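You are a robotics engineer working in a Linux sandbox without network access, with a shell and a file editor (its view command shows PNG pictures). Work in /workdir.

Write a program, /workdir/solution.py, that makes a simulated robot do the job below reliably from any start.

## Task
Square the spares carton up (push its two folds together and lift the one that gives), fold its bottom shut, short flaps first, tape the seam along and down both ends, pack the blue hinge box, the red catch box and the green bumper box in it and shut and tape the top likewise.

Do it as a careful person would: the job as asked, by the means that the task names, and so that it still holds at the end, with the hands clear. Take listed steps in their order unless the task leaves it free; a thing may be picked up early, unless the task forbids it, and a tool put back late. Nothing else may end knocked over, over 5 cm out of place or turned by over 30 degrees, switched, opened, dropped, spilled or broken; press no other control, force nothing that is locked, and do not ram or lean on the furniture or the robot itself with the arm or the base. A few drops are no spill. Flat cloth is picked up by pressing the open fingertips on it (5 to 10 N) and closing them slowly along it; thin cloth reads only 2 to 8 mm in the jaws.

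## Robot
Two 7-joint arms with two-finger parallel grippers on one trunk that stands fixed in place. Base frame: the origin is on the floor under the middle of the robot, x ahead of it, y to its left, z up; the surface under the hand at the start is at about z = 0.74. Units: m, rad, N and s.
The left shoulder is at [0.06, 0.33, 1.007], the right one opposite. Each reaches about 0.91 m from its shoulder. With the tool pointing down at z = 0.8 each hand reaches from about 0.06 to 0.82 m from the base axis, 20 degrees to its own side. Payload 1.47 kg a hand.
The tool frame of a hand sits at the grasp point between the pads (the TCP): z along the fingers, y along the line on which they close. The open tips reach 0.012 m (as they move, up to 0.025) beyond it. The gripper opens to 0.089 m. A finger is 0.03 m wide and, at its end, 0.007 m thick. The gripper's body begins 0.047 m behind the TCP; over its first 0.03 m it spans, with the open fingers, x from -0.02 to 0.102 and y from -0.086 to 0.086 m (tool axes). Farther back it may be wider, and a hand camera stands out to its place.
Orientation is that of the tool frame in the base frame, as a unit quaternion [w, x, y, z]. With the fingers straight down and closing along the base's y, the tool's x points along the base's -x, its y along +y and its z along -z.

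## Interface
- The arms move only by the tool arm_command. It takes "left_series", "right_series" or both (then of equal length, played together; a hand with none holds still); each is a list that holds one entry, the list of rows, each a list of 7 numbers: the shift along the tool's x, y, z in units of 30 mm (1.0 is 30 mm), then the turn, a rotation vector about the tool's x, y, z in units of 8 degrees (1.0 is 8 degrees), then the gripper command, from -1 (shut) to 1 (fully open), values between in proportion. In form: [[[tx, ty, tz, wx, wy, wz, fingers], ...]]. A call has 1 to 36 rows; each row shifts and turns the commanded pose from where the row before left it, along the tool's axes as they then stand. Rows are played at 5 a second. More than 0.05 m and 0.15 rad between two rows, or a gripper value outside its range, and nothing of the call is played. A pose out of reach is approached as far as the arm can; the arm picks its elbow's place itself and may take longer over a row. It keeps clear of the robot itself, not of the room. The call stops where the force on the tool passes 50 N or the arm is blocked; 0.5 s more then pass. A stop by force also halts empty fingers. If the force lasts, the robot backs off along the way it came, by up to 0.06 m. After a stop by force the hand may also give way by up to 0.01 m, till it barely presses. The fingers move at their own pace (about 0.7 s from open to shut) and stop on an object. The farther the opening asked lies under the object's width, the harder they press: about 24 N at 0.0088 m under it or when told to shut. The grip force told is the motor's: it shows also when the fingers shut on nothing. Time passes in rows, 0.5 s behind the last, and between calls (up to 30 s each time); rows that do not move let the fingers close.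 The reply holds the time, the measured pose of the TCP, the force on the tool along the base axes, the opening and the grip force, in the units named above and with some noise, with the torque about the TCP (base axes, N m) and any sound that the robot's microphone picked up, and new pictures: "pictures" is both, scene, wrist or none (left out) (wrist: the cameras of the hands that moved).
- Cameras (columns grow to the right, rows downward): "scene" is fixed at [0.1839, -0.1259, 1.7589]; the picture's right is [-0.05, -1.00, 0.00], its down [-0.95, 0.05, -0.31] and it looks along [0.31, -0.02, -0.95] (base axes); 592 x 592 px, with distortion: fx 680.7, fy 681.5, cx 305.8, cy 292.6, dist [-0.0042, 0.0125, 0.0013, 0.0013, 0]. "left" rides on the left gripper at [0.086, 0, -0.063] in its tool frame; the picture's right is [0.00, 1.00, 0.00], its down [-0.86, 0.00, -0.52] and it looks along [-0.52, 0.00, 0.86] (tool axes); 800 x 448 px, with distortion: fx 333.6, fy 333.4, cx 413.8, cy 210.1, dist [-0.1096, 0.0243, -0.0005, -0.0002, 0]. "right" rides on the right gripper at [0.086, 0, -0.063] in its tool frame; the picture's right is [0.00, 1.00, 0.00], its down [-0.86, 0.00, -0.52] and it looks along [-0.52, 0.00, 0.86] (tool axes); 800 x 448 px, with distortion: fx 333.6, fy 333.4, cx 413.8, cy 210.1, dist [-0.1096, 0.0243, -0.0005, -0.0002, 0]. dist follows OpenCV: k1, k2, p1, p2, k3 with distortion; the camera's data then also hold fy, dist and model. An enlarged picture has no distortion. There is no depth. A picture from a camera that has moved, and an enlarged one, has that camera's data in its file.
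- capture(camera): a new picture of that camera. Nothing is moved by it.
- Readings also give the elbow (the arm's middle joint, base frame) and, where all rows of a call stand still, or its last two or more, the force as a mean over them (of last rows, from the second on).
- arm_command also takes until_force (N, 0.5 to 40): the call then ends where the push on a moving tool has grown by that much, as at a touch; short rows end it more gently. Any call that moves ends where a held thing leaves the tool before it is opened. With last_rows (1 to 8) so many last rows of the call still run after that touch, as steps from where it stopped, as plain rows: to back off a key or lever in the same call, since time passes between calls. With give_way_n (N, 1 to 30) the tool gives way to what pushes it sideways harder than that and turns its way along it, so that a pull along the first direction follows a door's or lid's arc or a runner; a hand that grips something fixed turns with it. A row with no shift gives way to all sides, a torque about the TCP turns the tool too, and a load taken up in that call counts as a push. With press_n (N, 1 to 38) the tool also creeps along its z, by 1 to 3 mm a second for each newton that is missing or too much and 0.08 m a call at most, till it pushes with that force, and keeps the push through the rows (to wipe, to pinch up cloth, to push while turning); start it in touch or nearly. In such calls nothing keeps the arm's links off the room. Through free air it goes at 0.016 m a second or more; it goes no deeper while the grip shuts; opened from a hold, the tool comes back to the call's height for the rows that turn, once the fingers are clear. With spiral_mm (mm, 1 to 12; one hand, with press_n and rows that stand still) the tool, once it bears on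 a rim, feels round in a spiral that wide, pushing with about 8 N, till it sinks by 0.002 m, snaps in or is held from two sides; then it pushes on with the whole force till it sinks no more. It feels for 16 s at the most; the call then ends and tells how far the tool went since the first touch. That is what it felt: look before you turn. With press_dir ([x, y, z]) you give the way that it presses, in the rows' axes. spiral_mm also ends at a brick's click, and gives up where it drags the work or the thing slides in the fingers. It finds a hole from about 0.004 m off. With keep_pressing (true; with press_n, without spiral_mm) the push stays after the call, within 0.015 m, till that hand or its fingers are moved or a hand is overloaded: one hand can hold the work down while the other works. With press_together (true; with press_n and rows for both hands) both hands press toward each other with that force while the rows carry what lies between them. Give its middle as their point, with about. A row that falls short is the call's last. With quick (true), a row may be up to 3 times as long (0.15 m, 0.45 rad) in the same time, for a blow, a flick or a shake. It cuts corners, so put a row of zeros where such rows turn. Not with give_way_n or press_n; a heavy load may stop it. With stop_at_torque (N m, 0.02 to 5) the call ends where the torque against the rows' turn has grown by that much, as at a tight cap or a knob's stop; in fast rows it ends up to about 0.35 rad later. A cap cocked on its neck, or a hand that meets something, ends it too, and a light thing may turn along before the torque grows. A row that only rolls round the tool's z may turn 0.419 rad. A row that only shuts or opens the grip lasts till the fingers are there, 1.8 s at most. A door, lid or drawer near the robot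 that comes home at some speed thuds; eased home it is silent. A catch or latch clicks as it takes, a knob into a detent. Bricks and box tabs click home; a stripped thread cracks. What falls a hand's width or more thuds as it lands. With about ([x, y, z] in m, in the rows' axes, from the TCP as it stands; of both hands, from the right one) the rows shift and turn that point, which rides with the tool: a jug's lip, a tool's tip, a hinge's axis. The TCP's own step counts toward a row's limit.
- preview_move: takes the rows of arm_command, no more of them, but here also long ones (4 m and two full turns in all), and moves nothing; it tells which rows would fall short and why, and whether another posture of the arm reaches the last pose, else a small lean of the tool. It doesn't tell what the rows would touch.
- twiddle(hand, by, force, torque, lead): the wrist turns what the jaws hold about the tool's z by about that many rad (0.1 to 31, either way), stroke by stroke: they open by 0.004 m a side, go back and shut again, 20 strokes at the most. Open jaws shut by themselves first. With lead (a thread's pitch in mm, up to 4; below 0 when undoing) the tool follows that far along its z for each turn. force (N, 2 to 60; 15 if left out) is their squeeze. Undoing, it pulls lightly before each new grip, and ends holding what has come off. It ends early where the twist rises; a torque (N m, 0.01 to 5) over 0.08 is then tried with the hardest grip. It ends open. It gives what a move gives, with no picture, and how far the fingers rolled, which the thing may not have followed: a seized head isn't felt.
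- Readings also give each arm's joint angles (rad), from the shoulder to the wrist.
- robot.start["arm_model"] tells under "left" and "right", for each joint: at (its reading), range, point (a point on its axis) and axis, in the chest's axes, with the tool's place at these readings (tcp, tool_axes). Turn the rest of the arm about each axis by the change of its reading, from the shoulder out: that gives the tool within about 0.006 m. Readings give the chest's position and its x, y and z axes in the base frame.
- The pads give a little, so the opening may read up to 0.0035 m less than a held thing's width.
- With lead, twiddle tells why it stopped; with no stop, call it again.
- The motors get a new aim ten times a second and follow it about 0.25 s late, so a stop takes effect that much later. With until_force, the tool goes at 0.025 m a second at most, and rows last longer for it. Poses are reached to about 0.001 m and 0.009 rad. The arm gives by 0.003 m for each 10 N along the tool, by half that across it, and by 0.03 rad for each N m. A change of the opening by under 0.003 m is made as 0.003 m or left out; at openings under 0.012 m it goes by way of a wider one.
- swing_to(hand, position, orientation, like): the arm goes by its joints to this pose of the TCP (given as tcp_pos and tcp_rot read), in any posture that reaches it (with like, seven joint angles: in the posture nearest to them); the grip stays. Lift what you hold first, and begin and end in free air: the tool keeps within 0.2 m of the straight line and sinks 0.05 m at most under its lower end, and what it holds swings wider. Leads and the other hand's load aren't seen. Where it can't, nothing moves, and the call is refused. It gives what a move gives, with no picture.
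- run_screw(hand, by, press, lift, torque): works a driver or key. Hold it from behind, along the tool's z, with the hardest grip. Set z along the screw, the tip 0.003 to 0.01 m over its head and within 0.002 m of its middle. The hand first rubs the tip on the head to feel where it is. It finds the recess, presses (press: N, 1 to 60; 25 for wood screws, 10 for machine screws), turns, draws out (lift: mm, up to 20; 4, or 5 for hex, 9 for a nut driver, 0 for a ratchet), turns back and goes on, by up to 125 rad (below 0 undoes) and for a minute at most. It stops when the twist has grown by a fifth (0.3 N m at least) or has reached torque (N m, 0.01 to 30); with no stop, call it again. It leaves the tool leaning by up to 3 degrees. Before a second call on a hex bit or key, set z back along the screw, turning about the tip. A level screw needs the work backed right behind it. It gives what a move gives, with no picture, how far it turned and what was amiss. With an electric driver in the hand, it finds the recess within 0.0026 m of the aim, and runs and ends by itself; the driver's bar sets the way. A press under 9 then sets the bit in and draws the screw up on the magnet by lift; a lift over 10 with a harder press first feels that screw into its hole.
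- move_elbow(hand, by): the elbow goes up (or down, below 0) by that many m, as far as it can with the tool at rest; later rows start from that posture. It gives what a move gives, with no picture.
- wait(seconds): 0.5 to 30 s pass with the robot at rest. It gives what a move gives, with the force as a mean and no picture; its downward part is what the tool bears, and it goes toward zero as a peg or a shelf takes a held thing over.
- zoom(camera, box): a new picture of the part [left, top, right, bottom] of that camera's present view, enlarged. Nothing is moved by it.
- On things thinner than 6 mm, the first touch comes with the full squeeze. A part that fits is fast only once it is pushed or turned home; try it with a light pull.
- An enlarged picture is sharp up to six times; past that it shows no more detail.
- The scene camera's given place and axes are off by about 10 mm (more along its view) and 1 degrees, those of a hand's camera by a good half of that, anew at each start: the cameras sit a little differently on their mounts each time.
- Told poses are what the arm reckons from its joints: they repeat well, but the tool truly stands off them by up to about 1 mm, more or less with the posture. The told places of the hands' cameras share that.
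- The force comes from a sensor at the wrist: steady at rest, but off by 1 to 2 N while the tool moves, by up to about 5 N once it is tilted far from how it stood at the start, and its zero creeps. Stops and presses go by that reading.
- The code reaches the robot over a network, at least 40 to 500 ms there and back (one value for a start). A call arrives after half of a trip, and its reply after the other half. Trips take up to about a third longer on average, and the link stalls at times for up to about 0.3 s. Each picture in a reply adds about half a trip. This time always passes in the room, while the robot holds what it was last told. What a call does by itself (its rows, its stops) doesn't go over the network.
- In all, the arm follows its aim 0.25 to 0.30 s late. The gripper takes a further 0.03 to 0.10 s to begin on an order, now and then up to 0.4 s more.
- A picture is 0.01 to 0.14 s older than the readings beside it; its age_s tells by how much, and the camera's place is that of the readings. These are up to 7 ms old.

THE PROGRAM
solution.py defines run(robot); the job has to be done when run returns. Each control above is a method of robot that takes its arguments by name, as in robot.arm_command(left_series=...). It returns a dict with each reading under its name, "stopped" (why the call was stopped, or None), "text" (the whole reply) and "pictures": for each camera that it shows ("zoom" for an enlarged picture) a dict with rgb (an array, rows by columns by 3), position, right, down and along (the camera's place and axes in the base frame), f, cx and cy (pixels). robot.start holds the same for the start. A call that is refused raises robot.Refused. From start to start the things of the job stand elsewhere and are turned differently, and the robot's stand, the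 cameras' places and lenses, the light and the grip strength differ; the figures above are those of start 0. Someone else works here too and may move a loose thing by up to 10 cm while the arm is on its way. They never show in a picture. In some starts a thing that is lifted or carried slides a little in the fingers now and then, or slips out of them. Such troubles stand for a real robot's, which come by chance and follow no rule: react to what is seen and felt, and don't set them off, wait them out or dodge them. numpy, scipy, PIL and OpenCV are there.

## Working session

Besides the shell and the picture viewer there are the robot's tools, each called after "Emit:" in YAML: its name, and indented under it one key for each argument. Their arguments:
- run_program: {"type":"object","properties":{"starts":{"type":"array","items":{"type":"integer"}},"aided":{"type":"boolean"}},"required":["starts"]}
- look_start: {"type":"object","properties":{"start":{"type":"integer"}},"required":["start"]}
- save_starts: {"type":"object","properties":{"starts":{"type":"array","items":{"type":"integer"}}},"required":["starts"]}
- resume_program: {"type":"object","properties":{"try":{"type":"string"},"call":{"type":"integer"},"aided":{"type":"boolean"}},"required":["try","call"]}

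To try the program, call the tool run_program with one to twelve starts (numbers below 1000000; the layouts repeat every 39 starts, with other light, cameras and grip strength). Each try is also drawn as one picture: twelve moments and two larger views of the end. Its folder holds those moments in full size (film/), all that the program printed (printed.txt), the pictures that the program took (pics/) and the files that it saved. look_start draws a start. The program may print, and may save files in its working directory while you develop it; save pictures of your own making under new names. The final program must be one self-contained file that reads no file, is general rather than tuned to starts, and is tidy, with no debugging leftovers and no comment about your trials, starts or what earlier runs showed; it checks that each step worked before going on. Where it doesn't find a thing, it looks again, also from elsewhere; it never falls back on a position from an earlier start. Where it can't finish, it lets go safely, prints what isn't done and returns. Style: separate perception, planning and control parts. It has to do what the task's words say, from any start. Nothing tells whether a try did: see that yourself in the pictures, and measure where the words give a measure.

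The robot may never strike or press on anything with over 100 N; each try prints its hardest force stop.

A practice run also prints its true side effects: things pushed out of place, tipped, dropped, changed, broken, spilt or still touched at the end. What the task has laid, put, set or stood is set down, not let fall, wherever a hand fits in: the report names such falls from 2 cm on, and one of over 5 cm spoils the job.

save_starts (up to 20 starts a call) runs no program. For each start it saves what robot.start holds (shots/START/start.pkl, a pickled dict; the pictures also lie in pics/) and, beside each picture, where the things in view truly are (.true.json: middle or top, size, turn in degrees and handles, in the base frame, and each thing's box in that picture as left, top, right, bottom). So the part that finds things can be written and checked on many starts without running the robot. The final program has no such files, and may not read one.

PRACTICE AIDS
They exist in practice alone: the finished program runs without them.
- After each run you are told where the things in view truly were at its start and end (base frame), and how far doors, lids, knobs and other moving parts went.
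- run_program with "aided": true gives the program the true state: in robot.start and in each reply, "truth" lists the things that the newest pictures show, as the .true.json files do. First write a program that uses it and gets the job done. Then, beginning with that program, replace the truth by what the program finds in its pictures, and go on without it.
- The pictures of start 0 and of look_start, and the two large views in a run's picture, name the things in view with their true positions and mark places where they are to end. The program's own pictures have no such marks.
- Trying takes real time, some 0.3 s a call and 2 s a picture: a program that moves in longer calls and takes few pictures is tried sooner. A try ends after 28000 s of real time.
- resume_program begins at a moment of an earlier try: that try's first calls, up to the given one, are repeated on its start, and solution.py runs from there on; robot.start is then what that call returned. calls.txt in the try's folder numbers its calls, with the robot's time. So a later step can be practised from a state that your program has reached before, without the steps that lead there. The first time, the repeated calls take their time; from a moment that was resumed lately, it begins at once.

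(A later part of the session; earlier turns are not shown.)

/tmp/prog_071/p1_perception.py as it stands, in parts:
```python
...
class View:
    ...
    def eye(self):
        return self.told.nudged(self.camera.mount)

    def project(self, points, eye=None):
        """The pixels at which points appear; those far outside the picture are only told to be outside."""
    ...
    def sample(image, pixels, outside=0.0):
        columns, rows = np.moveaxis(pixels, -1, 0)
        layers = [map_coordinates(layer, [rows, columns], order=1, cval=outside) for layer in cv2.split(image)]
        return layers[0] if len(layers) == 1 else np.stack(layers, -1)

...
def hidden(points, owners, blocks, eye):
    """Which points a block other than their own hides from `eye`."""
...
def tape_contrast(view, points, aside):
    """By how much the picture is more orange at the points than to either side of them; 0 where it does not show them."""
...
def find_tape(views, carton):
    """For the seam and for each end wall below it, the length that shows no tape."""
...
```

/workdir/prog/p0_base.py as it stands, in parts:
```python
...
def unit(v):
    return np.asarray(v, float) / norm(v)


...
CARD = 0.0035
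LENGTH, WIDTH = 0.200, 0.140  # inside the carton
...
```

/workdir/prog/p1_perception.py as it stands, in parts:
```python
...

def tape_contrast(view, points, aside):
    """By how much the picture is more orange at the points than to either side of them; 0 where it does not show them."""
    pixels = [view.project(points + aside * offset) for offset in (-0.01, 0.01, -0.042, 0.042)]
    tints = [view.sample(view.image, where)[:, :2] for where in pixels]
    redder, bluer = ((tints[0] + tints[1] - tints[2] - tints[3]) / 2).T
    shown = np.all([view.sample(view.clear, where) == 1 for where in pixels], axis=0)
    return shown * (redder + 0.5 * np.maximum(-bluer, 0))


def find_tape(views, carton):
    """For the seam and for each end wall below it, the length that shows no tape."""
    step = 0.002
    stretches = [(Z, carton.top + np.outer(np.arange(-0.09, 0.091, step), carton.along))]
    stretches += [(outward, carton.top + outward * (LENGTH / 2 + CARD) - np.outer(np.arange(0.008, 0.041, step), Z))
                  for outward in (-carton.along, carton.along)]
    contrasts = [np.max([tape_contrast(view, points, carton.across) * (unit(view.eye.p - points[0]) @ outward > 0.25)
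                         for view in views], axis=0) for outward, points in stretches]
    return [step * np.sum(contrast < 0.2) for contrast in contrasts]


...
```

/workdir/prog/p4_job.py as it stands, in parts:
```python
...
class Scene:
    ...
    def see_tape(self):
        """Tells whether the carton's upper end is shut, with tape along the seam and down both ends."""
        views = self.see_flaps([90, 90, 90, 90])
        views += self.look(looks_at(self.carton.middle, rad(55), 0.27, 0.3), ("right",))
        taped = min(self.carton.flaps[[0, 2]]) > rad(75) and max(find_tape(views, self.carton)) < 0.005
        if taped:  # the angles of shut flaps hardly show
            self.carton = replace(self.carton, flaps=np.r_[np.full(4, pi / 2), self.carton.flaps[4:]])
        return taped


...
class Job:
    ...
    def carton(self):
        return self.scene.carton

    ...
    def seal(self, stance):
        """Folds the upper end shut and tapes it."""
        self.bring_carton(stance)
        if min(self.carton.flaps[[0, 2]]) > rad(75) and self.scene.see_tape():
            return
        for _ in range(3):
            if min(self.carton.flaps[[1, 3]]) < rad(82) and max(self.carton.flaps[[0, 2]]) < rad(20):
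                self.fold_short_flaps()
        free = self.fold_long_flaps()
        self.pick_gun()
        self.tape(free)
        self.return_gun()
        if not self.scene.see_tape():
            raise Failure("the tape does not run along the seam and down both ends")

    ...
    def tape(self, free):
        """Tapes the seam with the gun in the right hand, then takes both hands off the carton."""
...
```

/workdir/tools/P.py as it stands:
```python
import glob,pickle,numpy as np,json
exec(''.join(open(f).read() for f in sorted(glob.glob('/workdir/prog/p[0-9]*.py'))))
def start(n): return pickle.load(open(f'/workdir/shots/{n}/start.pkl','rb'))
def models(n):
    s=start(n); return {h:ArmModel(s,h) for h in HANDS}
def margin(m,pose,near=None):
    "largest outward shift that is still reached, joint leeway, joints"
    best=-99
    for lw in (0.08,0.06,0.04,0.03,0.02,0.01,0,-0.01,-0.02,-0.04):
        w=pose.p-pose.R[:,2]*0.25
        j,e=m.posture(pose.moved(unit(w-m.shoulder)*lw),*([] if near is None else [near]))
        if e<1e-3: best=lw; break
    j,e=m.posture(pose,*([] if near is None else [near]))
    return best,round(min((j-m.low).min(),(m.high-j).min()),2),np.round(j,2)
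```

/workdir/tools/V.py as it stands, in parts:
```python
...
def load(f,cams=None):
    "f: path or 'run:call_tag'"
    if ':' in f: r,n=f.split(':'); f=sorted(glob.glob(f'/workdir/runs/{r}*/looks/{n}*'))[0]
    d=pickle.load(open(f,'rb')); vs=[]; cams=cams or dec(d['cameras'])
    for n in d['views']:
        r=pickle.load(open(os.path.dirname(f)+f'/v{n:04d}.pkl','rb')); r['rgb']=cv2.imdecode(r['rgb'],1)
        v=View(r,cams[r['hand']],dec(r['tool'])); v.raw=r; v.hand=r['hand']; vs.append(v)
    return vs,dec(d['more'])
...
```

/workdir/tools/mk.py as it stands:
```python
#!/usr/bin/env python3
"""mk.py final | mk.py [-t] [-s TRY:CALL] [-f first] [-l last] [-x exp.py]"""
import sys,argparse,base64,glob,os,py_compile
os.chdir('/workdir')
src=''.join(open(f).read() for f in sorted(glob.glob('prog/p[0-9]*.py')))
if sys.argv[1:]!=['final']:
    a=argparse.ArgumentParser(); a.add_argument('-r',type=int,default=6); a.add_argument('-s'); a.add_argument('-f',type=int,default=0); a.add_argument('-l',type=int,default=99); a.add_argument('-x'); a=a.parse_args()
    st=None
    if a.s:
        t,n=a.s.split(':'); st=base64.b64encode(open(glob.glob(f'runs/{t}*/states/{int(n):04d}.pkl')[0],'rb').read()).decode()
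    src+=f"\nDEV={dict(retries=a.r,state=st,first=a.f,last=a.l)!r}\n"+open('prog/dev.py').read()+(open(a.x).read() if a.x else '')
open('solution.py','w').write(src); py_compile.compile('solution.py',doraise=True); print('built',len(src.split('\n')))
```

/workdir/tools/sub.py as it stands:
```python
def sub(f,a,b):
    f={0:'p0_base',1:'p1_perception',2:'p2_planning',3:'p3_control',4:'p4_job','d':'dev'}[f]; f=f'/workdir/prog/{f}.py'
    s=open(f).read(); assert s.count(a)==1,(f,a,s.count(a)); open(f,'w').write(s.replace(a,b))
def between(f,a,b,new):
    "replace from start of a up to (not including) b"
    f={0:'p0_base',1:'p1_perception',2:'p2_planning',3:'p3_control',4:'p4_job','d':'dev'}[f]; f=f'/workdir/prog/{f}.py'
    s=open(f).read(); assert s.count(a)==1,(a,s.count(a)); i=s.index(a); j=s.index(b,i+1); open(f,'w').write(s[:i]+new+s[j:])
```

```bash
cd /workdir; cat tools/V.py | head -40; cat tools/sub.py; cat > /tmp/t1.py <<'E'
exec(open('/workdir/tools/V.py').read())
def tc(view, points, aside):
    out=[]
    for side in (-1,1):
        pixels=[view.project(points+aside*side*o) for o in (0.01,0.042)]
        redder,bluer=(view.sample(view.image,pixels[0])-view.sample(view.image,pixels[1]))[:,:2].T
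        shown=np.all([view.sample(view.clear,w)==1 for w in pixels],axis=0)
        out.append(shown*(redder+0.5*np.maximum(-bluer,0)))
    return np.min(out,axis=0)
for f in sorted(glob.glob('/workdir/runs/07[16]*/looks/*find_tape*')):
    vs,m=load(f); carton=m['args'][0]; step=.002
    stretches = [(Z, carton.top + np.outer(np.arange(-0.09, 0.091, step), carton.along))]
    stretches += [(outward, carton.top + outward * (LENGTH / 2 + CARD) - np.outer(np.arange(0.008, 0.041, step), Z)) for outward in (-carton.along, carton.along)]
    o=[]
    for fn in (tape_contrast,tc):
        cs=[np.max([fn(v, p, carton.across) * (unit(v.eye.p - p[0]) @ out > 0.25) for v in vs], axis=0) for out,p in stretches]
        o.append(np.round([c.min() for c in cs],2))
    print(f.split('/')[3],carton.stance,*o)
E
python3 /tmp/t1.py
```

```text
# offline perception test helpers
exec(open('/workdir/tools/P.py').read())
import time,sys,os
def f3(v, n=3): return '(' + ','.join(('%.' + str(n) + 'f') % x for x in v) + ')'
_d=open('/workdir/prog/dev.py').read()
exec(_d[_d.index('def show('):_d.index('class Spy')]+_d[_d.index('def things('):_d.index('SPY = None')]+_d[_d.index('def enc('):_d.index('def keep(')]+_d[_d.index('def diff('):_d.index('def watched(')])
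from scipy.optimize import least_squares
log=print
def load(f,cams=None):
    "f: path or 'run:call_tag'"
    if ':' in f: r,n=f.split(':'); f=sorted(glob.glob(f'/workdir/runs/{r}*/looks/{n}*'))[0]
    d=pickle.load(open(f,'rb')); vs=[]; cams=cams or dec(d['cameras'])
    for n in d['views']:
        r=pickle.load(open(os.path.dirname(f)+f'/v{n:04d}.pkl','rb')); r['rgb']=cv2.imdecode(r['rgb'],1)
        v=View(r,cams[r['hand']],dec(r['tool'])); v.raw=r; v.hand=r['hand']; vs.append(v)
    return vs,dec(d['more'])
def draw(v,thing,colour,scale=2,pad=25):
    im=cv2.resize(v.raw['rgb'][...,::-1].copy(),None,fx=scale,fy=scale,interpolation=cv2.INTER_CUBIC)
    im=(255*(im/255.)**.7).astype('u1')
    c=Contour(v,thing.blocks()); s=c.support(colour)
    for p,k in zip(c.pixels,s): cv2.circle(im,tuple(((p+.5)*scale*16-8).astype(int)),16,(0,int(255*k),int(255*(1-k))),-1,cv2.LINE_AA,4)
    if len(c.pixels)==0: return im
    lo=np.maximum(c.pixels.min(0)-pad,0).astype(int)*scale; hi=(c.pixels.max(0)+pad).astype(int)*scale
    return im[lo[1]:hi[1],lo[0]:hi[0]]
def sheet(ims,cols,size=560,out='/workdir/out/m.png'):
    T=[]
    for im in ims:
        k=min(1,size/max(im.shape[:2])); im=cv2.resize(im,None,fx=k,fy=k,interpolation=cv2.INTER_AREA); t=np.zeros((size,size,3),'u1'); t[:im.shape[0],:im.shape[1]]=im[:size,:size]; T.append(t)
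    while len(T)%cols: T.append(T[0]*0)
    cv2.imwrite(out,np.vstack([np.hstack(T[i:i+cols]) for i in range(0,len(T),cols)]))
def err(c,t): 
    d=np.c_[t.along,t.across][:2].T@(c.xy-t.xy)*1000
    return f"d{f3(d,1)} h{math.degrees(wrap(c.heading-t.heading)):.1f} a{math.degrees(c.corner-t.corner):.1f}/{math.degrees(t.corner):.0f} fl{f3(np.degrees(c.flaps-t.flaps)[:4],0)}"
def sub(f,a,b):
    f={0:'p0_base',1:'p1_perception',2:'p2_planning',3:'p3_control',4:'p4_job','d':'dev'}[f]; f=f'/workdir/prog/{f}.py'
    s=open(f).read(); assert s.count(a)==1,(f,a,s.count(a)); open(f,'w').write(s.replace(a,b))
def between(f,a,b,new):
    "replace from start of a up to (not including) b"
    f={0:'p0_base',1:'p1_perception',2:'p2_planning',3:'p3_control',4:'p4_job','d':'dev'}[f]; f=f'/workdir/prog/{f}.py'
    s=open(f).read(); assert s.count(a)==1,(a,s.count(a)); i=s.index(a); j=s.index(b,i+1); open(f,'w').write(s[:i]+new+s[j:])
071_start117 bottom up [0.77 0.55 0.52] [0.77 0.52 0.49]
071_start117 upright [0.79 0.57 0.51] [0.78 0.56 0.46]
071_start118 bottom up [0.76 0.57 0.74] [0.72 0.55 0.74]
071_start118 upright [0.72 0.6  0.73] [0.69 0.58 0.73]
071_start119 bottom up [0.58 0.66 0.68] [0.56 0.64 0.66]
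071_start119 upright [0.6  0.67 0.7 ] [0.57 0.66 0.69]
071_start122 bottom up [0.67 0.64 0.68] [0.64 0.62 0.66]
071_start123 bottom up [0.79 0.63 0.55] [0.77 0.61 0.5 ]
071_start123 upright [0.81 0.61 0.6 ] [0.79 0.61 0.56]
071_start125 bottom up [0.68 0.57 0.68] [0.65 0.55 0.66]
071_start125 upright [0.68 0.62 0.72] [0.65 0.61 0.71]
076_start126 bottom up [0.68 0.59 0.65] [0.67 0.54 0.64]
076_start126 upright [0.68 0.62 0.7 ] [0.64 0.6  0.66]
076_start127 bottom up [0.67 0.54 0.76] [0.65 0.52 0.75]
076_start127 upright [0.66 0.59 0.72] [0.64 0.57 0.71]
076_start128 bottom up [0.74 0.56 0.65] [0.7  0.54 0.64]
076_start128 upright [0.73 0.58 0.66] [0.73 0.55 0.64]
076_start129 bottom up [0.59 0.64 0.65] [0.57 0.62 0.62]
076_start129 upright [0.6  0.67 0.69] [0.57 0.66 0.69]
076_start130 bottom up [0.75 0.63 0.59] [0.72 0.59 0.53]
076_start130 upright [0.8  0.64 0.55] [0.77 0.61 0.5 ]
076_start131 bottom up [0.73 0.6  0.67] [0.72 0.57 0.64]
076_start131 upright [0.73 0.61 0.7 ] [0.71 0.54 0.68]
076_start132 bottom up [0.66 0.61 0.77] [0.65 0.58 0.75]
076_start132 upright [0.67 0.64 0.7 ] [0.66 0.64 0.68]
076_start133 bottom up [0.73 0.61 0.62] [0.72 0.54 0.6 ]
076_start133 upright [0.76 0.59 0.67] [0.69 0.57 0.64]
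```

```bash
cd /workdir; cat > /tmp/e.py <<'E'
exec(open('/workdir/tools/sub.py').read())
between(1,'def tape_contrast(','def find_tape(','''def tape_contrast(view, points, aside):
    """By how much the picture is more orange on both sides of the points than farther out; 0 where they are hidden."""
    contrasts = []
    for way in (-aside, aside):
        near, far = (view.project(points + way * offset) for offset in (0.01, 0.042))
        redder, bluer, _ = (view.sample(view.image, near) - view.sample(view.image, far)).T
        shown = (view.sample(view.clear, near) == 1) & (view.sample(view.clear, far) == 1)
        contrasts.append(shown * (redder + 0.5 * np.maximum(-bluer, 0)))
    return np.min(contrasts, axis=0)


''')
sub(1,'"""For the seam and for each end wall below it, the length that shows no tape."""','"""For the seam and for each end wall below it, the length that does not show tape on both its sides."""')
sub(4,'taped = min(self.carton.flaps[[0, 2]]) > rad(75) and max(find_tape(views, self.carton)) < 0.005','taped = max(find_tape(views, self.carton)) < 0.005')
sub(4,'if min(self.carton.flaps[[0, 2]]) > rad(75) and self.scene.see_tape():','if min(self.carton.flaps[[0, 2]]) > rad(55) and self.scene.see_tape():')
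E
python3 /tmp/e.py; python3 tools/mk.py; grep -h "find_carton" runs/07[16]*/log.txt | grep -E "true\((4|5)[0-9]," | head
```

```text
built 2232
```

Emit:
run_program:
  starts: [134,135,136,138,139,140,141,142,143]
  aided: true

```text
start 134: the program ran to its end; ended at 982 s after 436 calls; force stops 0; side effects: none; picture: runs/077_start134/film.png
truly, at the start (base frame, m): blue hinge box middle [0.616, 0.102, 0.758], turned -114.0 degrees; spares carton inside top [0.655, -0.148, 0.813], turned 161.0 degrees; red catch box middle [0.765, 0.074, 0.759], turned 128.0 degrees; green bumper box middle [0.83, -0.125, 0.754], turned 106.0 degrees; spares carton back top flap middle [0.48, -0.225, 0.751], turned to 0.0 degrees (shut 90.0, open 0.0); spares carton right top flap middle [0.453, -0.212, 0.744], turned to -0.0 degrees (shut 90.0, open 0.0); spares carton back wall middle [0.508, -0.144, 0.751], turned to 178.0 degrees (shut 90.0, open 0.0); spares carton right wall middle [0.479, -0.134, 0.744], turned to 2.0 degrees (shut 90.0, open 0.0); spares carton right bottom flap middle [0.507, -0.056, 0.744], turned to -0.0 degrees (shut 90.0, open 0.0); spares carton back bottom flap middle [0.536, -0.062, 0.751], turned to 0.0 degrees (shut 90.0, open 0.0); spares carton front top flap middle [0.612, -0.271, 0.742], turned to 0.0 degrees (shut 90.0, open 0.0); spares carton left top flap middle [0.642, -0.278, 0.748], turned to 0.0 degrees (shut 90.0, open 0.0); spares carton left wall middle [0.669, -0.2, 0.748], turned to 2.0 degrees (shut 90.0, open 0.0); spares carton front bottom flap middle [0.669, -0.108, 0.742], turned to 0.0 degrees (shut 90.0, open 0.0); spares carton left bottom flap middle [0.696, -0.122, 0.748], turned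 to 0.0 degrees (shut 90.0, open 0.0)
truly, at the end (base frame, m): spares carton middle [0.513, -0.233, 0.792], turned -127.0 degrees; spares carton right top flap middle [0.414, -0.243, 0.839], turned to 90.0 degrees (shut 90.0, open 0.0); spares carton right wall middle [0.393, -0.271, 0.792], turned to 89.0 degrees (shut 90.0, open 0.0); spares carton front top flap middle [0.484, -0.211, 0.843], turned to 90.2 degrees (shut 90.0, open 0.0); spares carton back top flap middle [0.426, -0.169, 0.843], turned to 90.3 degrees (shut 90.0, open 0.0); spares carton left top flap middle [0.496, -0.138, 0.839], turned to 90.0 degrees (shut 90.0, open 0.0); spares carton back wall middle [0.397, -0.148, 0.792], turned to 91.0 degrees (shut 90.0, open 0.0); spares carton left wall middle [0.517, -0.109, 0.792], turned to 89.0 degrees (shut 90.0, open 0.0)
truly, parts that move: spares carton back top flap turns from 90 (shut) to 0 (open) degrees: 0 at the start, -89.3 to 90.3 on the way, 90.3 at the end; spares carton right top flap turns from 90 (shut) to 0 (open) degrees: -0 at the start, -0.1 to 138.5 on the way, 90 at the end; spares carton back wall turns from 90 (shut) to 0 (open) degrees: 178 at the start, 45 to 178 on the way, 91 at the end; spares carton right wall turns from 90 (shut) to 0 (open) degrees: 2 at the start, 2 to 135 on the way, 89 at the end; spares carton right bottom flap turns from 90 (shut) to 0 (open) degrees: -0 at the start, -0.1 to 146.8 on the way, 89.7 at the end; spares carton back bottom flap turns from 90 (shut) to 0 (open) degrees: 0 at the start, 0 to 90.3 on the way, 90 at the end; spares carton front top flap turns from 90 (shut) to 0 (open) degrees: 0 at the start, -89.2 to 90.3 on the way, 90.2 at the end; spares carton left top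 flap turns from 90 (shut) to 0 (open) degrees: 0 at the start, 0 to 140.9 on the way, 90 at the end
finished @436

start 135: the program ran to its end; ended at 984 s after 406 calls; force stops 0; side effects: none; picture: runs/077_start135/film.png
truly, at the start (base frame, m): spares carton middle [0.535, -0.109, 0.742], turned -101.0 degrees; blue hinge box middle [0.554, 0.149, 0.758], turned 10.0 degrees; spares carton inside top [0.491, -0.1, 0.813], turned -101.0 degrees; red catch box middle [0.413, 0.049, 0.759], turned 179.0 degrees; green bumper box middle [0.678, 0.093, 0.754], turned 163.0 degrees; spares carton back bottom flap middle [0.423, -0.23, 0.751], turned to 0.0 degrees (shut 90.0, open 0.0); spares carton back wall middle [0.508, -0.246, 0.751], turned to 178.0 degrees (shut 90.0, open 0.0); spares carton front bottom flap middle [0.45, -0.092, 0.742], turned to 0.0 degrees (shut 90.0, open 0.0); spares carton left bottom flap middle [0.46, -0.064, 0.748], turned to 0.0 degrees (shut 90.0, open 0.0); spares carton back top flap middle [0.593, -0.263, 0.751], turned to 0.0 degrees (shut 90.0, open 0.0); spares carton left wall middle [0.541, -0.079, 0.748], turned to 2.0 degrees (shut 90.0, open 0.0); spares carton front top flap middle [0.62, -0.126, 0.742], turned to 0.0 degrees (shut 90.0, open 0.0); red tape gun middle [0.565, -0.451, 0.769], turned 22.0 degrees; spares carton left top flap middle [0.622, -0.095, 0.748], turned to 0.0 degrees (shut 90.0, open 0.0)
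truly, at the end (base frame, m): spares carton middle [0.513, -0.233, 0.792], turned -127.0 degrees; spares carton right top flap middle [0.415, -0.243, 0.839], turned to 89.9 degrees (shut 90.0, open 0.0); spares carton right wall middle [0.394, -0.271, 0.792], turned to 89.0 degrees (shut 90.0, open 0.0); spares carton front top flap middle [0.485, -0.212, 0.843], turned to 90.1 degrees (shut 90.0, open 0.0); spares carton back top flap middle [0.426, -0.169, 0.843], turned to 90.2 degrees (shut 90.0, open 0.0); red tape gun middle [0.566, -0.447, 0.769], turned 22.0 degrees; spares carton left top flap middle [0.496, -0.138, 0.839], turned to 89.9 degrees (shut 90.0, open 0.0); spares carton back wall middle [0.398, -0.148, 0.792], turned to 91.0 degrees (shut 90.0, open 0.0); spares carton left wall middle [0.517, -0.109, 0.792], turned to 89.0 degrees (shut 90.0, open 0.0)
truly, parts that move: spares carton back bottom flap turns from 90 (shut) to 0 (open) degrees: 0 at the start, 0 to 90.4 on the way, 90 at the end; spares carton back wall turns from 90 (shut) to 0 (open) degrees: 178 at the start, 45 to 178 on the way, 91 at the end; spares carton front bottom flap turns from 90 (shut) to 0 (open) degrees: 0 at the start, 0 to 90.4 on the way, 90 at the end; spares carton left bottom flap turns from 90 (shut) to 0 (open) degrees: 0 at the start, 0 to 150.3 on the way, 89.7 at the end; spares carton back top flap turns from 90 (shut) to 0 (open) degrees: 0 at the start, -89 to 90.2 on the way, 90.2 at the end; spares carton left wall turns from 90 (shut) to 0 (open) degrees: 2 at the start, 2 to 135 on the way, 89 at the end; spares carton front top flap turns from 90 (shut) to 0 (open) degrees: 0 at the start, -88.8 to 90.3 on the way, 90.1 at the end; spares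 carton left top flap turns from 90 (shut) to 0 (open) degrees: 0 at the start, 0 to 140.9 on the way, 89.9 at the end
finished @406

start 136: the program ran to its end; ended at 938 s after 417 calls; force stops 0; side effects: none; picture: runs/077_start136/film.png
truly, at the start (base frame, m): spares carton middle [0.545, -0.115, 0.742], turned -34.0 degrees; blue hinge box middle [0.546, 0.154, 0.758], turned -118.0 degrees; spares carton inside top [0.52, -0.151, 0.813], turned -34.0 degrees; red catch box middle [0.798, -0.006, 0.759], turned -126.0 degrees; green bumper box middle [0.606, 0.307, 0.754], turned -145.0 degrees; spares carton left bottom flap middle [0.473, -0.166, 0.748], turned to 0.0 degrees (shut 90.0, open 0.0); spares carton front bottom flap middle [0.496, -0.186, 0.742], turned to 0.0 degrees (shut 90.0, open 0.0); spares carton left wall middle [0.52, -0.098, 0.748], turned to 2.0 degrees (shut 90.0, open 0.0); spares carton back bottom flap middle [0.612, -0.265, 0.751], turned to 0.0 degrees (shut 90.0, open 0.0); spares carton back wall middle [0.66, -0.193, 0.751], turned to 178.0 degrees (shut 90.0, open 0.0); spares carton left top flap middle [0.566, -0.029, 0.748], turned to 0.0 degrees (shut 90.0, open 0.0); spares carton front top flap middle [0.593, -0.043, 0.742], turned to 0.0 degrees (shut 90.0, open 0.0); spares carton back top flap middle [0.709, -0.122, 0.751], turned to 0.0 degrees (shut 90.0, open 0.0); red tape gun middle [0.621, -0.544, 0.769], turned -10.0 degrees
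truly, at the end (base frame, m): spares carton middle [0.494, -0.216, 0.792], turned -127.0 degrees; spares carton right top flap middle [0.396, -0.225, 0.839], turned to 90.0 degrees (shut 90.0, open 0.0); spares carton right wall middle [0.375, -0.254, 0.792], turned to 89.0 degrees (shut 90.0, open 0.0); spares carton front top flap middle [0.466, -0.194, 0.843], turned to 90.3 degrees (shut 90.0, open 0.0); spares carton back top flap middle [0.407, -0.152, 0.843], turned to 90.3 degrees (shut 90.0, open 0.0); spares carton left top flap middle [0.477, -0.121, 0.839], turned to 90.0 degrees (shut 90.0, open 0.0); spares carton back wall middle [0.378, -0.13, 0.792], turned to 91.0 degrees (shut 90.0, open 0.0); red tape gun middle [0.623, -0.545, 0.769], turned -5.0 degrees; spares carton left wall middle [0.498, -0.092, 0.792], turned to 89.0 degrees (shut 90.0, open 0.0)
truly, parts that move: spares carton left bottom flap turns from 90 (shut) to 0 (open) degrees: 0 at the start, 0 to 145.5 on the way, 89.7 at the end; spares carton front bottom flap turns from 90 (shut) to 0 (open) degrees: 0 at the start, 0 to 90.3 on the way, 90 at the end; spares carton left wall turns from 90 (shut) to 0 (open) degrees: 2 at the start, 2 to 134.9 on the way, 89 at the end; spares carton back bottom flap turns from 90 (shut) to 0 (open) degrees: 0 at the start, 0 to 90.3 on the way, 90 at the end; spares carton back wall turns from 90 (shut) to 0 (open) degrees: 178 at the start, 45.1 to 178 on the way, 91 at the end; spares carton left top flap turns from 90 (shut) to 0 (open) degrees: 0 at the start, 0 to 140.9 on the way, 90 at the end; spares carton front top flap turns from 90 (shut) to 0 (open) degrees: 0 at the start, -88.4 to 90.3 on the way, 90.3 at the end; spares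 carton back top flap turns from 90 (shut) to 0 (open) degrees: 0 at the start, -88.8 to 90.3 on the way, 90.3 at the end
finished @417

start 138: the program ran to its end; ended at 949 s after 425 calls; force stops 0; side effects: none; picture: runs/077_start138/film.png
truly, at the start (base frame, m): spares carton middle [0.595, -0.147, 0.742], turned -69.0 degrees; blue hinge box middle [0.425, 0.081, 0.758], turned 115.0 degrees; spares carton inside top [0.553, -0.163, 0.813], turned -69.0 degrees; red catch box middle [0.554, 0.148, 0.759], turned -173.0 degrees; green bumper box middle [0.741, 0.08, 0.754], turned -73.0 degrees; spares carton left bottom flap middle [0.507, -0.148, 0.748], turned to 0.0 degrees (shut 90.0, open 0.0); spares carton front bottom flap middle [0.514, -0.177, 0.742], turned to 0.0 degrees (shut 90.0, open 0.0); spares carton back bottom flap middle [0.563, -0.308, 0.751], turned to 0.0 degrees (shut 90.0, open 0.0); spares carton left wall middle [0.584, -0.119, 0.748], turned to 2.0 degrees (shut 90.0, open 0.0); spares carton back wall middle [0.644, -0.278, 0.751], turned to 178.0 degrees (shut 90.0, open 0.0); spares carton left top flap middle [0.662, -0.09, 0.748], turned to 0.0 degrees (shut 90.0, open 0.0); spares carton front top flap middle [0.676, -0.117, 0.742], turned to 0.0 degrees (shut 90.0, open 0.0); spares carton back top flap middle [0.725, -0.248, 0.751], turned to 0.0 degrees (shut 90.0, open 0.0)
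truly, at the end (base frame, m): spares carton middle [0.515, -0.236, 0.792], turned -127.0 degrees; spares carton right top flap middle [0.417, -0.246, 0.839], turned to 90.0 degrees (shut 90.0, open 0.0); spares carton right wall middle [0.395, -0.274, 0.792], turned to 88.9 degrees (shut 90.0, open 0.0); spares carton front top flap middle [0.487, -0.214, 0.843], turned to 90.3 degrees (shut 90.0, open 0.0); spares carton back top flap middle [0.428, -0.172, 0.843], turned to 90.3 degrees (shut 90.0, open 0.0); spares carton left top flap middle [0.498, -0.141, 0.839], turned to 90.0 degrees (shut 90.0, open 0.0); spares carton back wall middle [0.399, -0.151, 0.792], turned to 91.1 degrees (shut 90.0, open 0.0); spares carton left wall middle [0.519, -0.112, 0.792], turned to 88.9 degrees (shut 90.0, open 0.0)
truly, parts that move: spares carton left bottom flap turns from 90 (shut) to 0 (open) degrees: 0 at the start, 0 to 141.7 on the way, 89.7 at the end; spares carton front bottom flap turns from 90 (shut) to 0 (open) degrees: 0 at the start, 0 to 90.3 on the way, 90 at the end; spares carton back bottom flap turns from 90 (shut) to 0 (open) degrees: 0 at the start, 0 to 90.4 on the way, 90 at the end; spares carton left wall turns from 90 (shut) to 0 (open) degrees: 2 at the start, 2 to 135 on the way, 88.9 at the end; spares carton back wall turns from 90 (shut) to 0 (open) degrees: 178 at the start, 45 to 178 on the way, 91.1 at the end; spares carton left top flap turns from 90 (shut) to 0 (open) degrees: 0 at the start, 0 to 140.9 on the way, 90 at the end; spares carton front top flap turns from 90 (shut) to 0 (open) degrees: 0 at the start, -89.7 to 90.3 on the way, 90.3 at the end; spares carton back top flap turns from 90 (shut) to 0 (open) degrees: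 0 at the start, -89.2 to 90.3 on the way, 90.3 at the end
finished @425

start 139: the program ran to its end; ended at 974 s after 405 calls; force stops 0; side effects: none; picture: runs/077_start139/film.png
truly, at the start (base frame, m): spares carton middle [0.477, -0.115, 0.742], turned -121.0 degrees; blue hinge box middle [0.608, 0.081, 0.758], turned 80.0 degrees; spares carton inside top [0.439, -0.092, 0.813], turned -121.0 degrees; red catch box middle [0.454, 0.212, 0.759], turned 40.0 degrees; green bumper box middle [0.754, 0.151, 0.754], turned 47.0 degrees; spares carton back top flap middle [0.478, -0.28, 0.751], turned to 0.0 degrees (shut 90.0, open 0.0); spares carton front top flap middle [0.55, -0.16, 0.742], turned to 0.0 degrees (shut 90.0, open 0.0); spares carton left top flap middle [0.563, -0.132, 0.748], turned to 0.0 degrees (shut 90.0, open 0.0); spares carton back wall middle [0.404, -0.235, 0.751], turned to 178.0 degrees (shut 90.0, open 0.0); spares carton left wall middle [0.492, -0.09, 0.748], turned to 2.0 degrees (shut 90.0, open 0.0); spares carton back bottom flap middle [0.33, -0.19, 0.751], turned to 0.0 degrees (shut 90.0, open 0.0); spares carton front bottom flap middle [0.403, -0.071, 0.742], turned to 0.0 degrees (shut 90.0, open 0.0); spares carton left bottom flap middle [0.422, -0.047, 0.748], turned to 0.0 degrees (shut 90.0, open 0.0); leaflet middle [0.854, -0.229, 0.873], turned -95.0 degrees; red tape gun middle [0.633, -0.545, 0.769], turned 1.0 degrees
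truly, at the end (base frame, m): spares carton middle [0.517, -0.236, 0.792], turned -127.0 degrees; spares carton right top flap middle [0.418, -0.246, 0.839], turned to 90.0 degrees (shut 90.0, open 0.0); spares carton right wall middle [0.397, -0.275, 0.792], turned to 89.0 degrees (shut 90.0, open 0.0); spares carton front top flap middle [0.488, -0.215, 0.843], turned to 90.3 degrees (shut 90.0, open 0.0); spares carton back top flap middle [0.429, -0.173, 0.843], turned to 90.3 degrees (shut 90.0, open 0.0); spares carton left top flap middle [0.499, -0.141, 0.839], turned to 90.0 degrees (shut 90.0, open 0.0); spares carton back wall middle [0.401, -0.151, 0.792], turned to 91.0 degrees (shut 90.0, open 0.0); red tape gun middle [0.632, -0.548, 0.769], turned 0.0 degrees; spares carton left wall middle [0.52, -0.113, 0.792], turned to 89.0 degrees (shut 90.0, open 0.0)
truly, parts that move: spares carton back top flap turns from 90 (shut) to 0 (open) degrees: 0 at the start, -87.8 to 90.3 on the way, 90.3 at the end; spares carton front top flap turns from 90 (shut) to 0 (open) degrees: 0 at the start, -88.3 to 90.3 on the way, 90.3 at the end; spares carton left top flap turns from 90 (shut) to 0 (open) degrees: 0 at the start, 0 to 140.9 on the way, 90 at the end; spares carton back wall turns from 90 (shut) to 0 (open) degrees: 178 at the start, 45.1 to 178 on the way, 91 at the end; spares carton left wall turns from 90 (shut) to 0 (open) degrees: 2 at the start, 2 to 134.9 on the way, 89 at the end; spares carton back bottom flap turns from 90 (shut) to 0 (open) degrees: 0 at the start, 0 to 90.4 on the way, 90 at the end; spares carton front bottom flap turns from 90 (shut) to 0 (open) degrees: 0 at the start, -0.1 to 90.3 on the way, 90 at the end; spares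 carton left bottom flap turns from 90 (shut) to 0 (open) degrees: 0 at the start, 0 to 150.7 on the way, 89.7 at the end
finished @405

start 140: the program ran to its end; ended at 157 s after 88 calls; force stops 0; side effects: spares hinge box on the floor; spares hinge box was dropped, not set down; picture: runs/077_start140/film.png
truly, at the start (base frame, m): spares carton middle [0.665, -0.224, 0.742], turned -127.0 degrees; blue hinge box middle [0.498, -0.027, 0.758], turned 48.0 degrees; spares carton inside top [0.629, -0.198, 0.813], turned -127.0 degrees; red catch box middle [0.838, 0.095, 0.759], turned 9.0 degrees; green bumper box middle [0.664, -0.024, 0.754], turned 123.0 degrees; spares carton back bottom flap middle [0.513, -0.285, 0.751], turned to 0.0 degrees (shut 90.0, open 0.0); spares carton right bottom flap middle [0.498, -0.312, 0.744], turned to -0.0 degrees (shut 90.0, open 0.0); spares carton back wall middle [0.582, -0.337, 0.751], turned to 178.0 degrees (shut 90.0, open 0.0); spares carton front bottom flap middle [0.596, -0.173, 0.742], turned to 0.0 degrees (shut 90.0, open 0.0); spares carton left bottom flap middle [0.617, -0.151, 0.748], turned to 0.0 degrees (shut 90.0, open 0.0); spares carton back top flap middle [0.651, -0.388, 0.751], turned to 0.0 degrees (shut 90.0, open 0.0); spares carton left wall middle [0.683, -0.2, 0.748], turned to 2.0 degrees (shut 90.0, open 0.0)
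truly, at the end (base frame, m): spares carton middle [0.665, -0.224, 0.742], turned -127.0 degrees; spares carton inside top [0.629, -0.198, 0.813], turned -127.0 degrees; red catch box middle [0.838, 0.095, 0.759], turned 9.0 degrees; green bumper box middle [0.664, -0.024, 0.754], turned 123.0 degrees; spares carton back bottom flap middle [0.513, -0.285, 0.751], turned to 0.0 degrees (shut 90.0, open 0.0); spares carton right bottom flap middle [0.498, -0.312, 0.744], turned to -0.0 degrees (shut 90.0, open 0.0); spares carton back wall middle [0.582, -0.337, 0.751], turned to 178.0 degrees (shut 90.0, open 0.0); spares carton back top flap middle [0.651, -0.388, 0.751], turned to 0.0 degrees (shut 90.0, open 0.0); spares carton front bottom flap middle [0.596, -0.173, 0.742], turned to 0.0 degrees (shut 90.0, open 0.0)
truly, parts that move: spares carton back bottom flap turns from 90 (shut) to 0 (open) degrees: 0 at the start, 0 to 0 on the way, 0 at the end; spares carton right bottom flap turns from 90 (shut) to 0 (open) degrees: -0 at the start, -0 to -0 on the way, -0 at the end; spares carton back wall turns from 90 (shut) to 0 (open) degrees: 178 at the start, 178 to 178 on the way, 178 at the end; spares carton front bottom flap turns from 90 (shut) to 0 (open) degrees: 0 at the start, 0 to 0 on the way, 0 at the end; spares carton left bottom flap turns from 90 (shut) to 0 (open) degrees: 0 at the start, 0 to 0 on the way, 0 at the end; spares carton back top flap turns from 90 (shut) to 0 (open) degrees: 0 at the start, 0 to 0 on the way, 0 at the end; spares carton left wall turns from 90 (shut) to 0 (open) degrees: 2 at the start, 2 to 2 on the way, 2 at the end; spares carton front top flap turns from 90 (shut) to 0 (open) degrees: 0 at the start, 0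 to 0 on the way, 0 at the end
retry @38 the blue box was nowhere to be seen | square_carton>park_boxes><genexpr>>park_box>see_box>search
retry @54 the blue box was nowhere to be seen | see_boxes>search
retry @70 the blue box was nowhere to be seen | see_boxes>search
retry @86 the blue box was nowhere to be seen | see_boxes>search
FAILED Failure('the blue box was nowhere to be seen') see_boxes>search

start 141: the program ran to its end; ended at 924 s after 427 calls; force stops 0; side effects: none; picture: runs/077_start141/film.png
truly, at the start (base frame, m): spares carton middle [0.523, -0.113, 0.742], turned -103.0 degrees; blue hinge box middle [0.712, 0.086, 0.758], turned 5.0 degrees; spares carton inside top [0.479, -0.104, 0.813], turned -103.0 degrees; red catch box middle [0.607, 0.206, 0.759], turned 10.0 degrees; green bumper box middle [0.571, 0.092, 0.754], turned 32.0 degrees; spares carton back wall middle [0.492, -0.25, 0.751], turned to 178.0 degrees (shut 90.0, open 0.0); spares carton back bottom flap middle [0.408, -0.231, 0.751], turned to 0.0 degrees (shut 90.0, open 0.0); spares carton back top flap middle [0.576, -0.269, 0.751], turned to 0.0 degrees (shut 90.0, open 0.0); spares carton front bottom flap middle [0.439, -0.094, 0.742], turned to 0.0 degrees (shut 90.0, open 0.0); spares carton left wall middle [0.529, -0.084, 0.748], turned to 2.0 degrees (shut 90.0, open 0.0); spares carton front top flap middle [0.607, -0.132, 0.742], turned to 0.0 degrees (shut 90.0, open 0.0); spares carton left bottom flap middle [0.449, -0.066, 0.748], turned to 0.0 degrees (shut 90.0, open 0.0); spares carton left top flap middle [0.61, -0.102, 0.748], turned to 0.0 degrees (shut 90.0, open 0.0); red tape gun middle [0.633, -0.456, 0.769],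 turned 35.0 degrees
truly, at the end (base frame, m): spares carton middle [0.489, -0.224, 0.792], turned -128.0 degrees; spares carton right top flap middle [0.391, -0.232, 0.839], turned to 90.0 degrees (shut 90.0, open 0.0); spares carton right wall middle [0.369, -0.26, 0.792], turned to 89.0 degrees (shut 90.0, open 0.0); spares carton front top flap middle [0.461, -0.202, 0.843], turned to 90.3 degrees (shut 90.0, open 0.0); spares carton back top flap middle [0.403, -0.159, 0.843], turned to 90.3 degrees (shut 90.0, open 0.0); spares carton left top flap middle [0.474, -0.129, 0.839], turned to 90.0 degrees (shut 90.0, open 0.0); red tape gun middle [0.631, -0.457, 0.769], turned 26.0 degrees; spares carton back wall middle [0.375, -0.137, 0.792], turned to 91.0 degrees (shut 90.0, open 0.0); spares carton left wall middle [0.495, -0.1, 0.792], turned to 89.0 degrees (shut 90.0, open 0.0)
truly, parts that move: spares carton back wall turns from 90 (shut) to 0 (open) degrees: 178 at the start, 45.9 to 178 on the way, 91 at the end; spares carton back bottom flap turns from 90 (shut) to 0 (open) degrees: 0 at the start, 0 to 90.3 on the way, 90 at the end; spares carton back top flap turns from 90 (shut) to 0 (open) degrees: 0 at the start, -89.6 to 90.3 on the way, 90.3 at the end; spares carton front bottom flap turns from 90 (shut) to 0 (open) degrees: 0 at the start, 0 to 90.3 on the way, 90 at the end; spares carton left wall turns from 90 (shut) to 0 (open) degrees: 2 at the start, 2 to 134.1 on the way, 89 at the end; spares carton front top flap turns from 90 (shut) to 0 (open) degrees: 0 at the start, -87.6 to 90.3 on the way, 90.3 at the end; spares carton left bottom flap turns from 90 (shut) to 0 (open) degrees: 0 at the start, 0 to 149.6 on the way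, 89.7 at the end; spares carton left top flap turns from 90 (shut) to 0 (open) degrees: 0 at the start, 0 to 140.9 on the way, 90 at the end
finished @427

start 142: the program ran to its end; ended at 943 s after 413 calls; force stops 0; side effects: none; picture: runs/077_start142/film.png
truly, at the start (base frame, m): spares carton middle [0.546, 0.022, 0.742], turned -97.0 degrees; blue hinge box middle [0.594, 0.205, 0.758], turned -20.0 degrees; spares carton inside top [0.502, 0.027, 0.813], turned -97.0 degrees; red catch box middle [0.734, 0.318, 0.759], turned 60.0 degrees; green bumper box middle [0.826, 0.203, 0.754], turned -33.0 degrees; spares carton back bottom flap middle [0.443, -0.106, 0.751], turned to 0.0 degrees (shut 90.0, open 0.0); spares carton back wall middle [0.529, -0.117, 0.751], turned to 178.0 degrees (shut 90.0, open 0.0); spares carton left bottom flap middle [0.468, 0.062, 0.748], turned to 0.0 degrees (shut 90.0, open 0.0); spares carton back top flap middle [0.615, -0.128, 0.751], turned to 0.0 degrees (shut 90.0, open 0.0); spares carton front bottom flap middle [0.461, 0.032, 0.742], turned to 0.0 degrees (shut 90.0, open 0.0); spares carton left wall middle [0.55, 0.052, 0.748], turned to 2.0 degrees (shut 90.0, open 0.0); spares carton front top flap middle [0.632, 0.011, 0.742], turned to 0.0 degrees (shut 90.0, open 0.0); spares carton left top flap middle [0.632, 0.042, 0.748], turned to 0.0 degrees (shut 90.0, open 0.0)
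truly, at the end (base frame, m): spares carton middle [0.512, -0.238, 0.792], turned -127.0 degrees; spares carton inside top [0.455, -0.194, 0.748], turned -127.0 degrees; spares carton right top flap middle [0.414, -0.247, 0.839], turned to 90.0 degrees (shut 90.0, open 0.0); spares carton right wall middle [0.393, -0.276, 0.792], turned to 89.0 degrees (shut 90.0, open 0.0); spares carton front top flap middle [0.484, -0.216, 0.843], turned to 90.3 degrees (shut 90.0, open 0.0); spares carton back top flap middle [0.425, -0.174, 0.843], turned to 90.3 degrees (shut 90.0, open 0.0); spares carton right bottom flap middle [0.414, -0.247, 0.745], turned to 89.7 degrees (shut 90.0, open 0.0); red tape gun middle [0.583, -0.484, 0.769], turned 5.0 degrees; spares carton left top flap middle [0.495, -0.143, 0.839], turned to 90.0 degrees (shut 90.0, open 0.0); spares carton back wall middle [0.397, -0.152, 0.792], turned to 91.0 degrees (shut 90.0, open 0.0); spares carton front bottom flap middle [0.484, -0.216, 0.742], turned to 90.0 degrees (shut 90.0, open 0.0); spares carton back bottom flap middle [0.425, -0.174, 0.742], turned to 90.0 degrees (shut 90.0, open 0.0); spares carton left wall middle [0.516, -0.114, 0.792], turned to 89.0 degrees (shut 90.0, open 0.0); spares carton left bottom flap middle [0.495, -0.143, 0.745], turned to 89.7 degrees (shut 90.0, open 0.0)
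truly, parts that move: spares carton back bottom flap turns from 90 (shut) to 0 (open) degrees: 0 at the start, 0 to 90.4 on the way, 90 at the end; spares carton back wall turns from 90 (shut) to 0 (open) degrees: 178 at the start, 45.3 to 178 on the way, 91 at the end; spares carton left bottom flap turns from 90 (shut) to 0 (open) degrees: 0 at the start, 0 to 147.5 on the way, 89.7 at the end; spares carton back top flap turns from 90 (shut) to 0 (open) degrees: 0 at the start, -88.1 to 90.3 on the way, 90.3 at the end; spares carton front bottom flap turns from 90 (shut) to 0 (open) degrees: 0 at the start, 0 to 90.3 on the way, 90 at the end; spares carton left wall turns from 90 (shut) to 0 (open) degrees: 2 at the start, 2 to 134.7 on the way, 89 at the end; spares carton front top flap turns from 90 (shut) to 0 (open) degrees: 0 at the start, -88.4 to 90.3 on the way, 90.3 at the end; spares carton left top flap turns from 90 (shut) to 0 (open) degrees: 0 at the start, 0 to 140.9 on the way, 90 at the end
retry @254 a hand lost what it held | pack>pack_box>go_over>go_over>travel
finished @413

start 143: the program ran to its end; ended at 881 s after 406 calls; force stops 0; side effects: none; picture: runs/077_start143/film.png
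truly, at the start (base frame, m): spares carton middle [0.537, -0.1, 0.742], turned -101.0 degrees; blue hinge box middle [0.584, 0.091, 0.758], turned 2.0 degrees; spares carton inside top [0.493, -0.092, 0.813], turned -101.0 degrees; red catch box middle [0.741, 0.225, 0.759], turned -49.0 degrees; green bumper box middle [0.79, 0.044, 0.754], turned 76.0 degrees; spares carton back bottom flap middle [0.426, -0.222, 0.751], turned to 0.0 degrees (shut 90.0, open 0.0); spares carton back wall middle [0.511, -0.237, 0.751], turned to 178.0 degrees (shut 90.0, open 0.0); spares carton front bottom flap middle [0.452, -0.084, 0.742], turned to 0.0 degrees (shut 90.0, open 0.0); spares carton left bottom flap middle [0.461, -0.055, 0.748], turned to 0.0 degrees (shut 90.0, open 0.0); spares carton left wall middle [0.542, -0.07, 0.748], turned to 2.0 degrees (shut 90.0, open 0.0); spares carton back top flap middle [0.596, -0.253, 0.751], turned to 0.0 degrees (shut 90.0, open 0.0); spares carton front top flap middle [0.621, -0.116, 0.742], turned to 0.0 degrees (shut 90.0, open 0.0); spares carton left top flap middle [0.623, -0.085, 0.748], turned to 0.0 degrees (shut 90.0, open 0.0)
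truly, at the end (base frame, m): spares carton middle [0.51, -0.239, 0.792], turned -128.0 degrees; spares carton right top flap middle [0.412, -0.247, 0.839], turned to 90.0 degrees (shut 90.0, open 0.0); spares carton right wall middle [0.39, -0.276, 0.792], turned to 89.0 degrees (shut 90.0, open 0.0); spares carton front top flap middle [0.482, -0.217, 0.843], turned to 90.2 degrees (shut 90.0, open 0.0); spares carton back top flap middle [0.424, -0.174, 0.843], turned to 90.3 degrees (shut 90.0, open 0.0); spares carton left top flap middle [0.494, -0.144, 0.839], turned to 90.0 degrees (shut 90.0, open 0.0); spares carton back wall middle [0.396, -0.152, 0.792], turned to 91.0 degrees (shut 90.0, open 0.0); red tape gun middle [0.623, -0.549, 0.769], turned 34.0 degrees; spares carton left wall middle [0.515, -0.115, 0.792], turned to 89.0 degrees (shut 90.0, open 0.0)
truly, parts that move: spares carton back bottom flap turns from 90 (shut) to 0 (open) degrees: 0 at the start, 0 to 90.3 on the way, 90 at the end; spares carton back wall turns from 90 (shut) to 0 (open) degrees: 178 at the start, 45 to 178 on the way, 91 at the end; spares carton front bottom flap turns from 90 (shut) to 0 (open) degrees: 0 at the start, 0 to 90.3 on the way, 90 at the end; spares carton left bottom flap turns from 90 (shut) to 0 (open) degrees: 0 at the start, 0 to 147.4 on the way, 89.7 at the end; spares carton left wall turns from 90 (shut) to 0 (open) degrees: 2 at the start, 2 to 135 on the way, 89 at the end; spares carton back top flap turns from 90 (shut) to 0 (open) degrees: 0 at the start, -89.3 to 90.3 on the way, 90.3 at the end; spares carton front top flap turns from 90 (shut) to 0 (open) degrees: 0 at the start, -88 to 90.3 on the way, 90.2 at the end; spares carton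 left top flap turns from 90 (shut) to 0 (open) degrees: 0 at the start, 0 to 140.9 on the way, 90 at the end
finished @406
```

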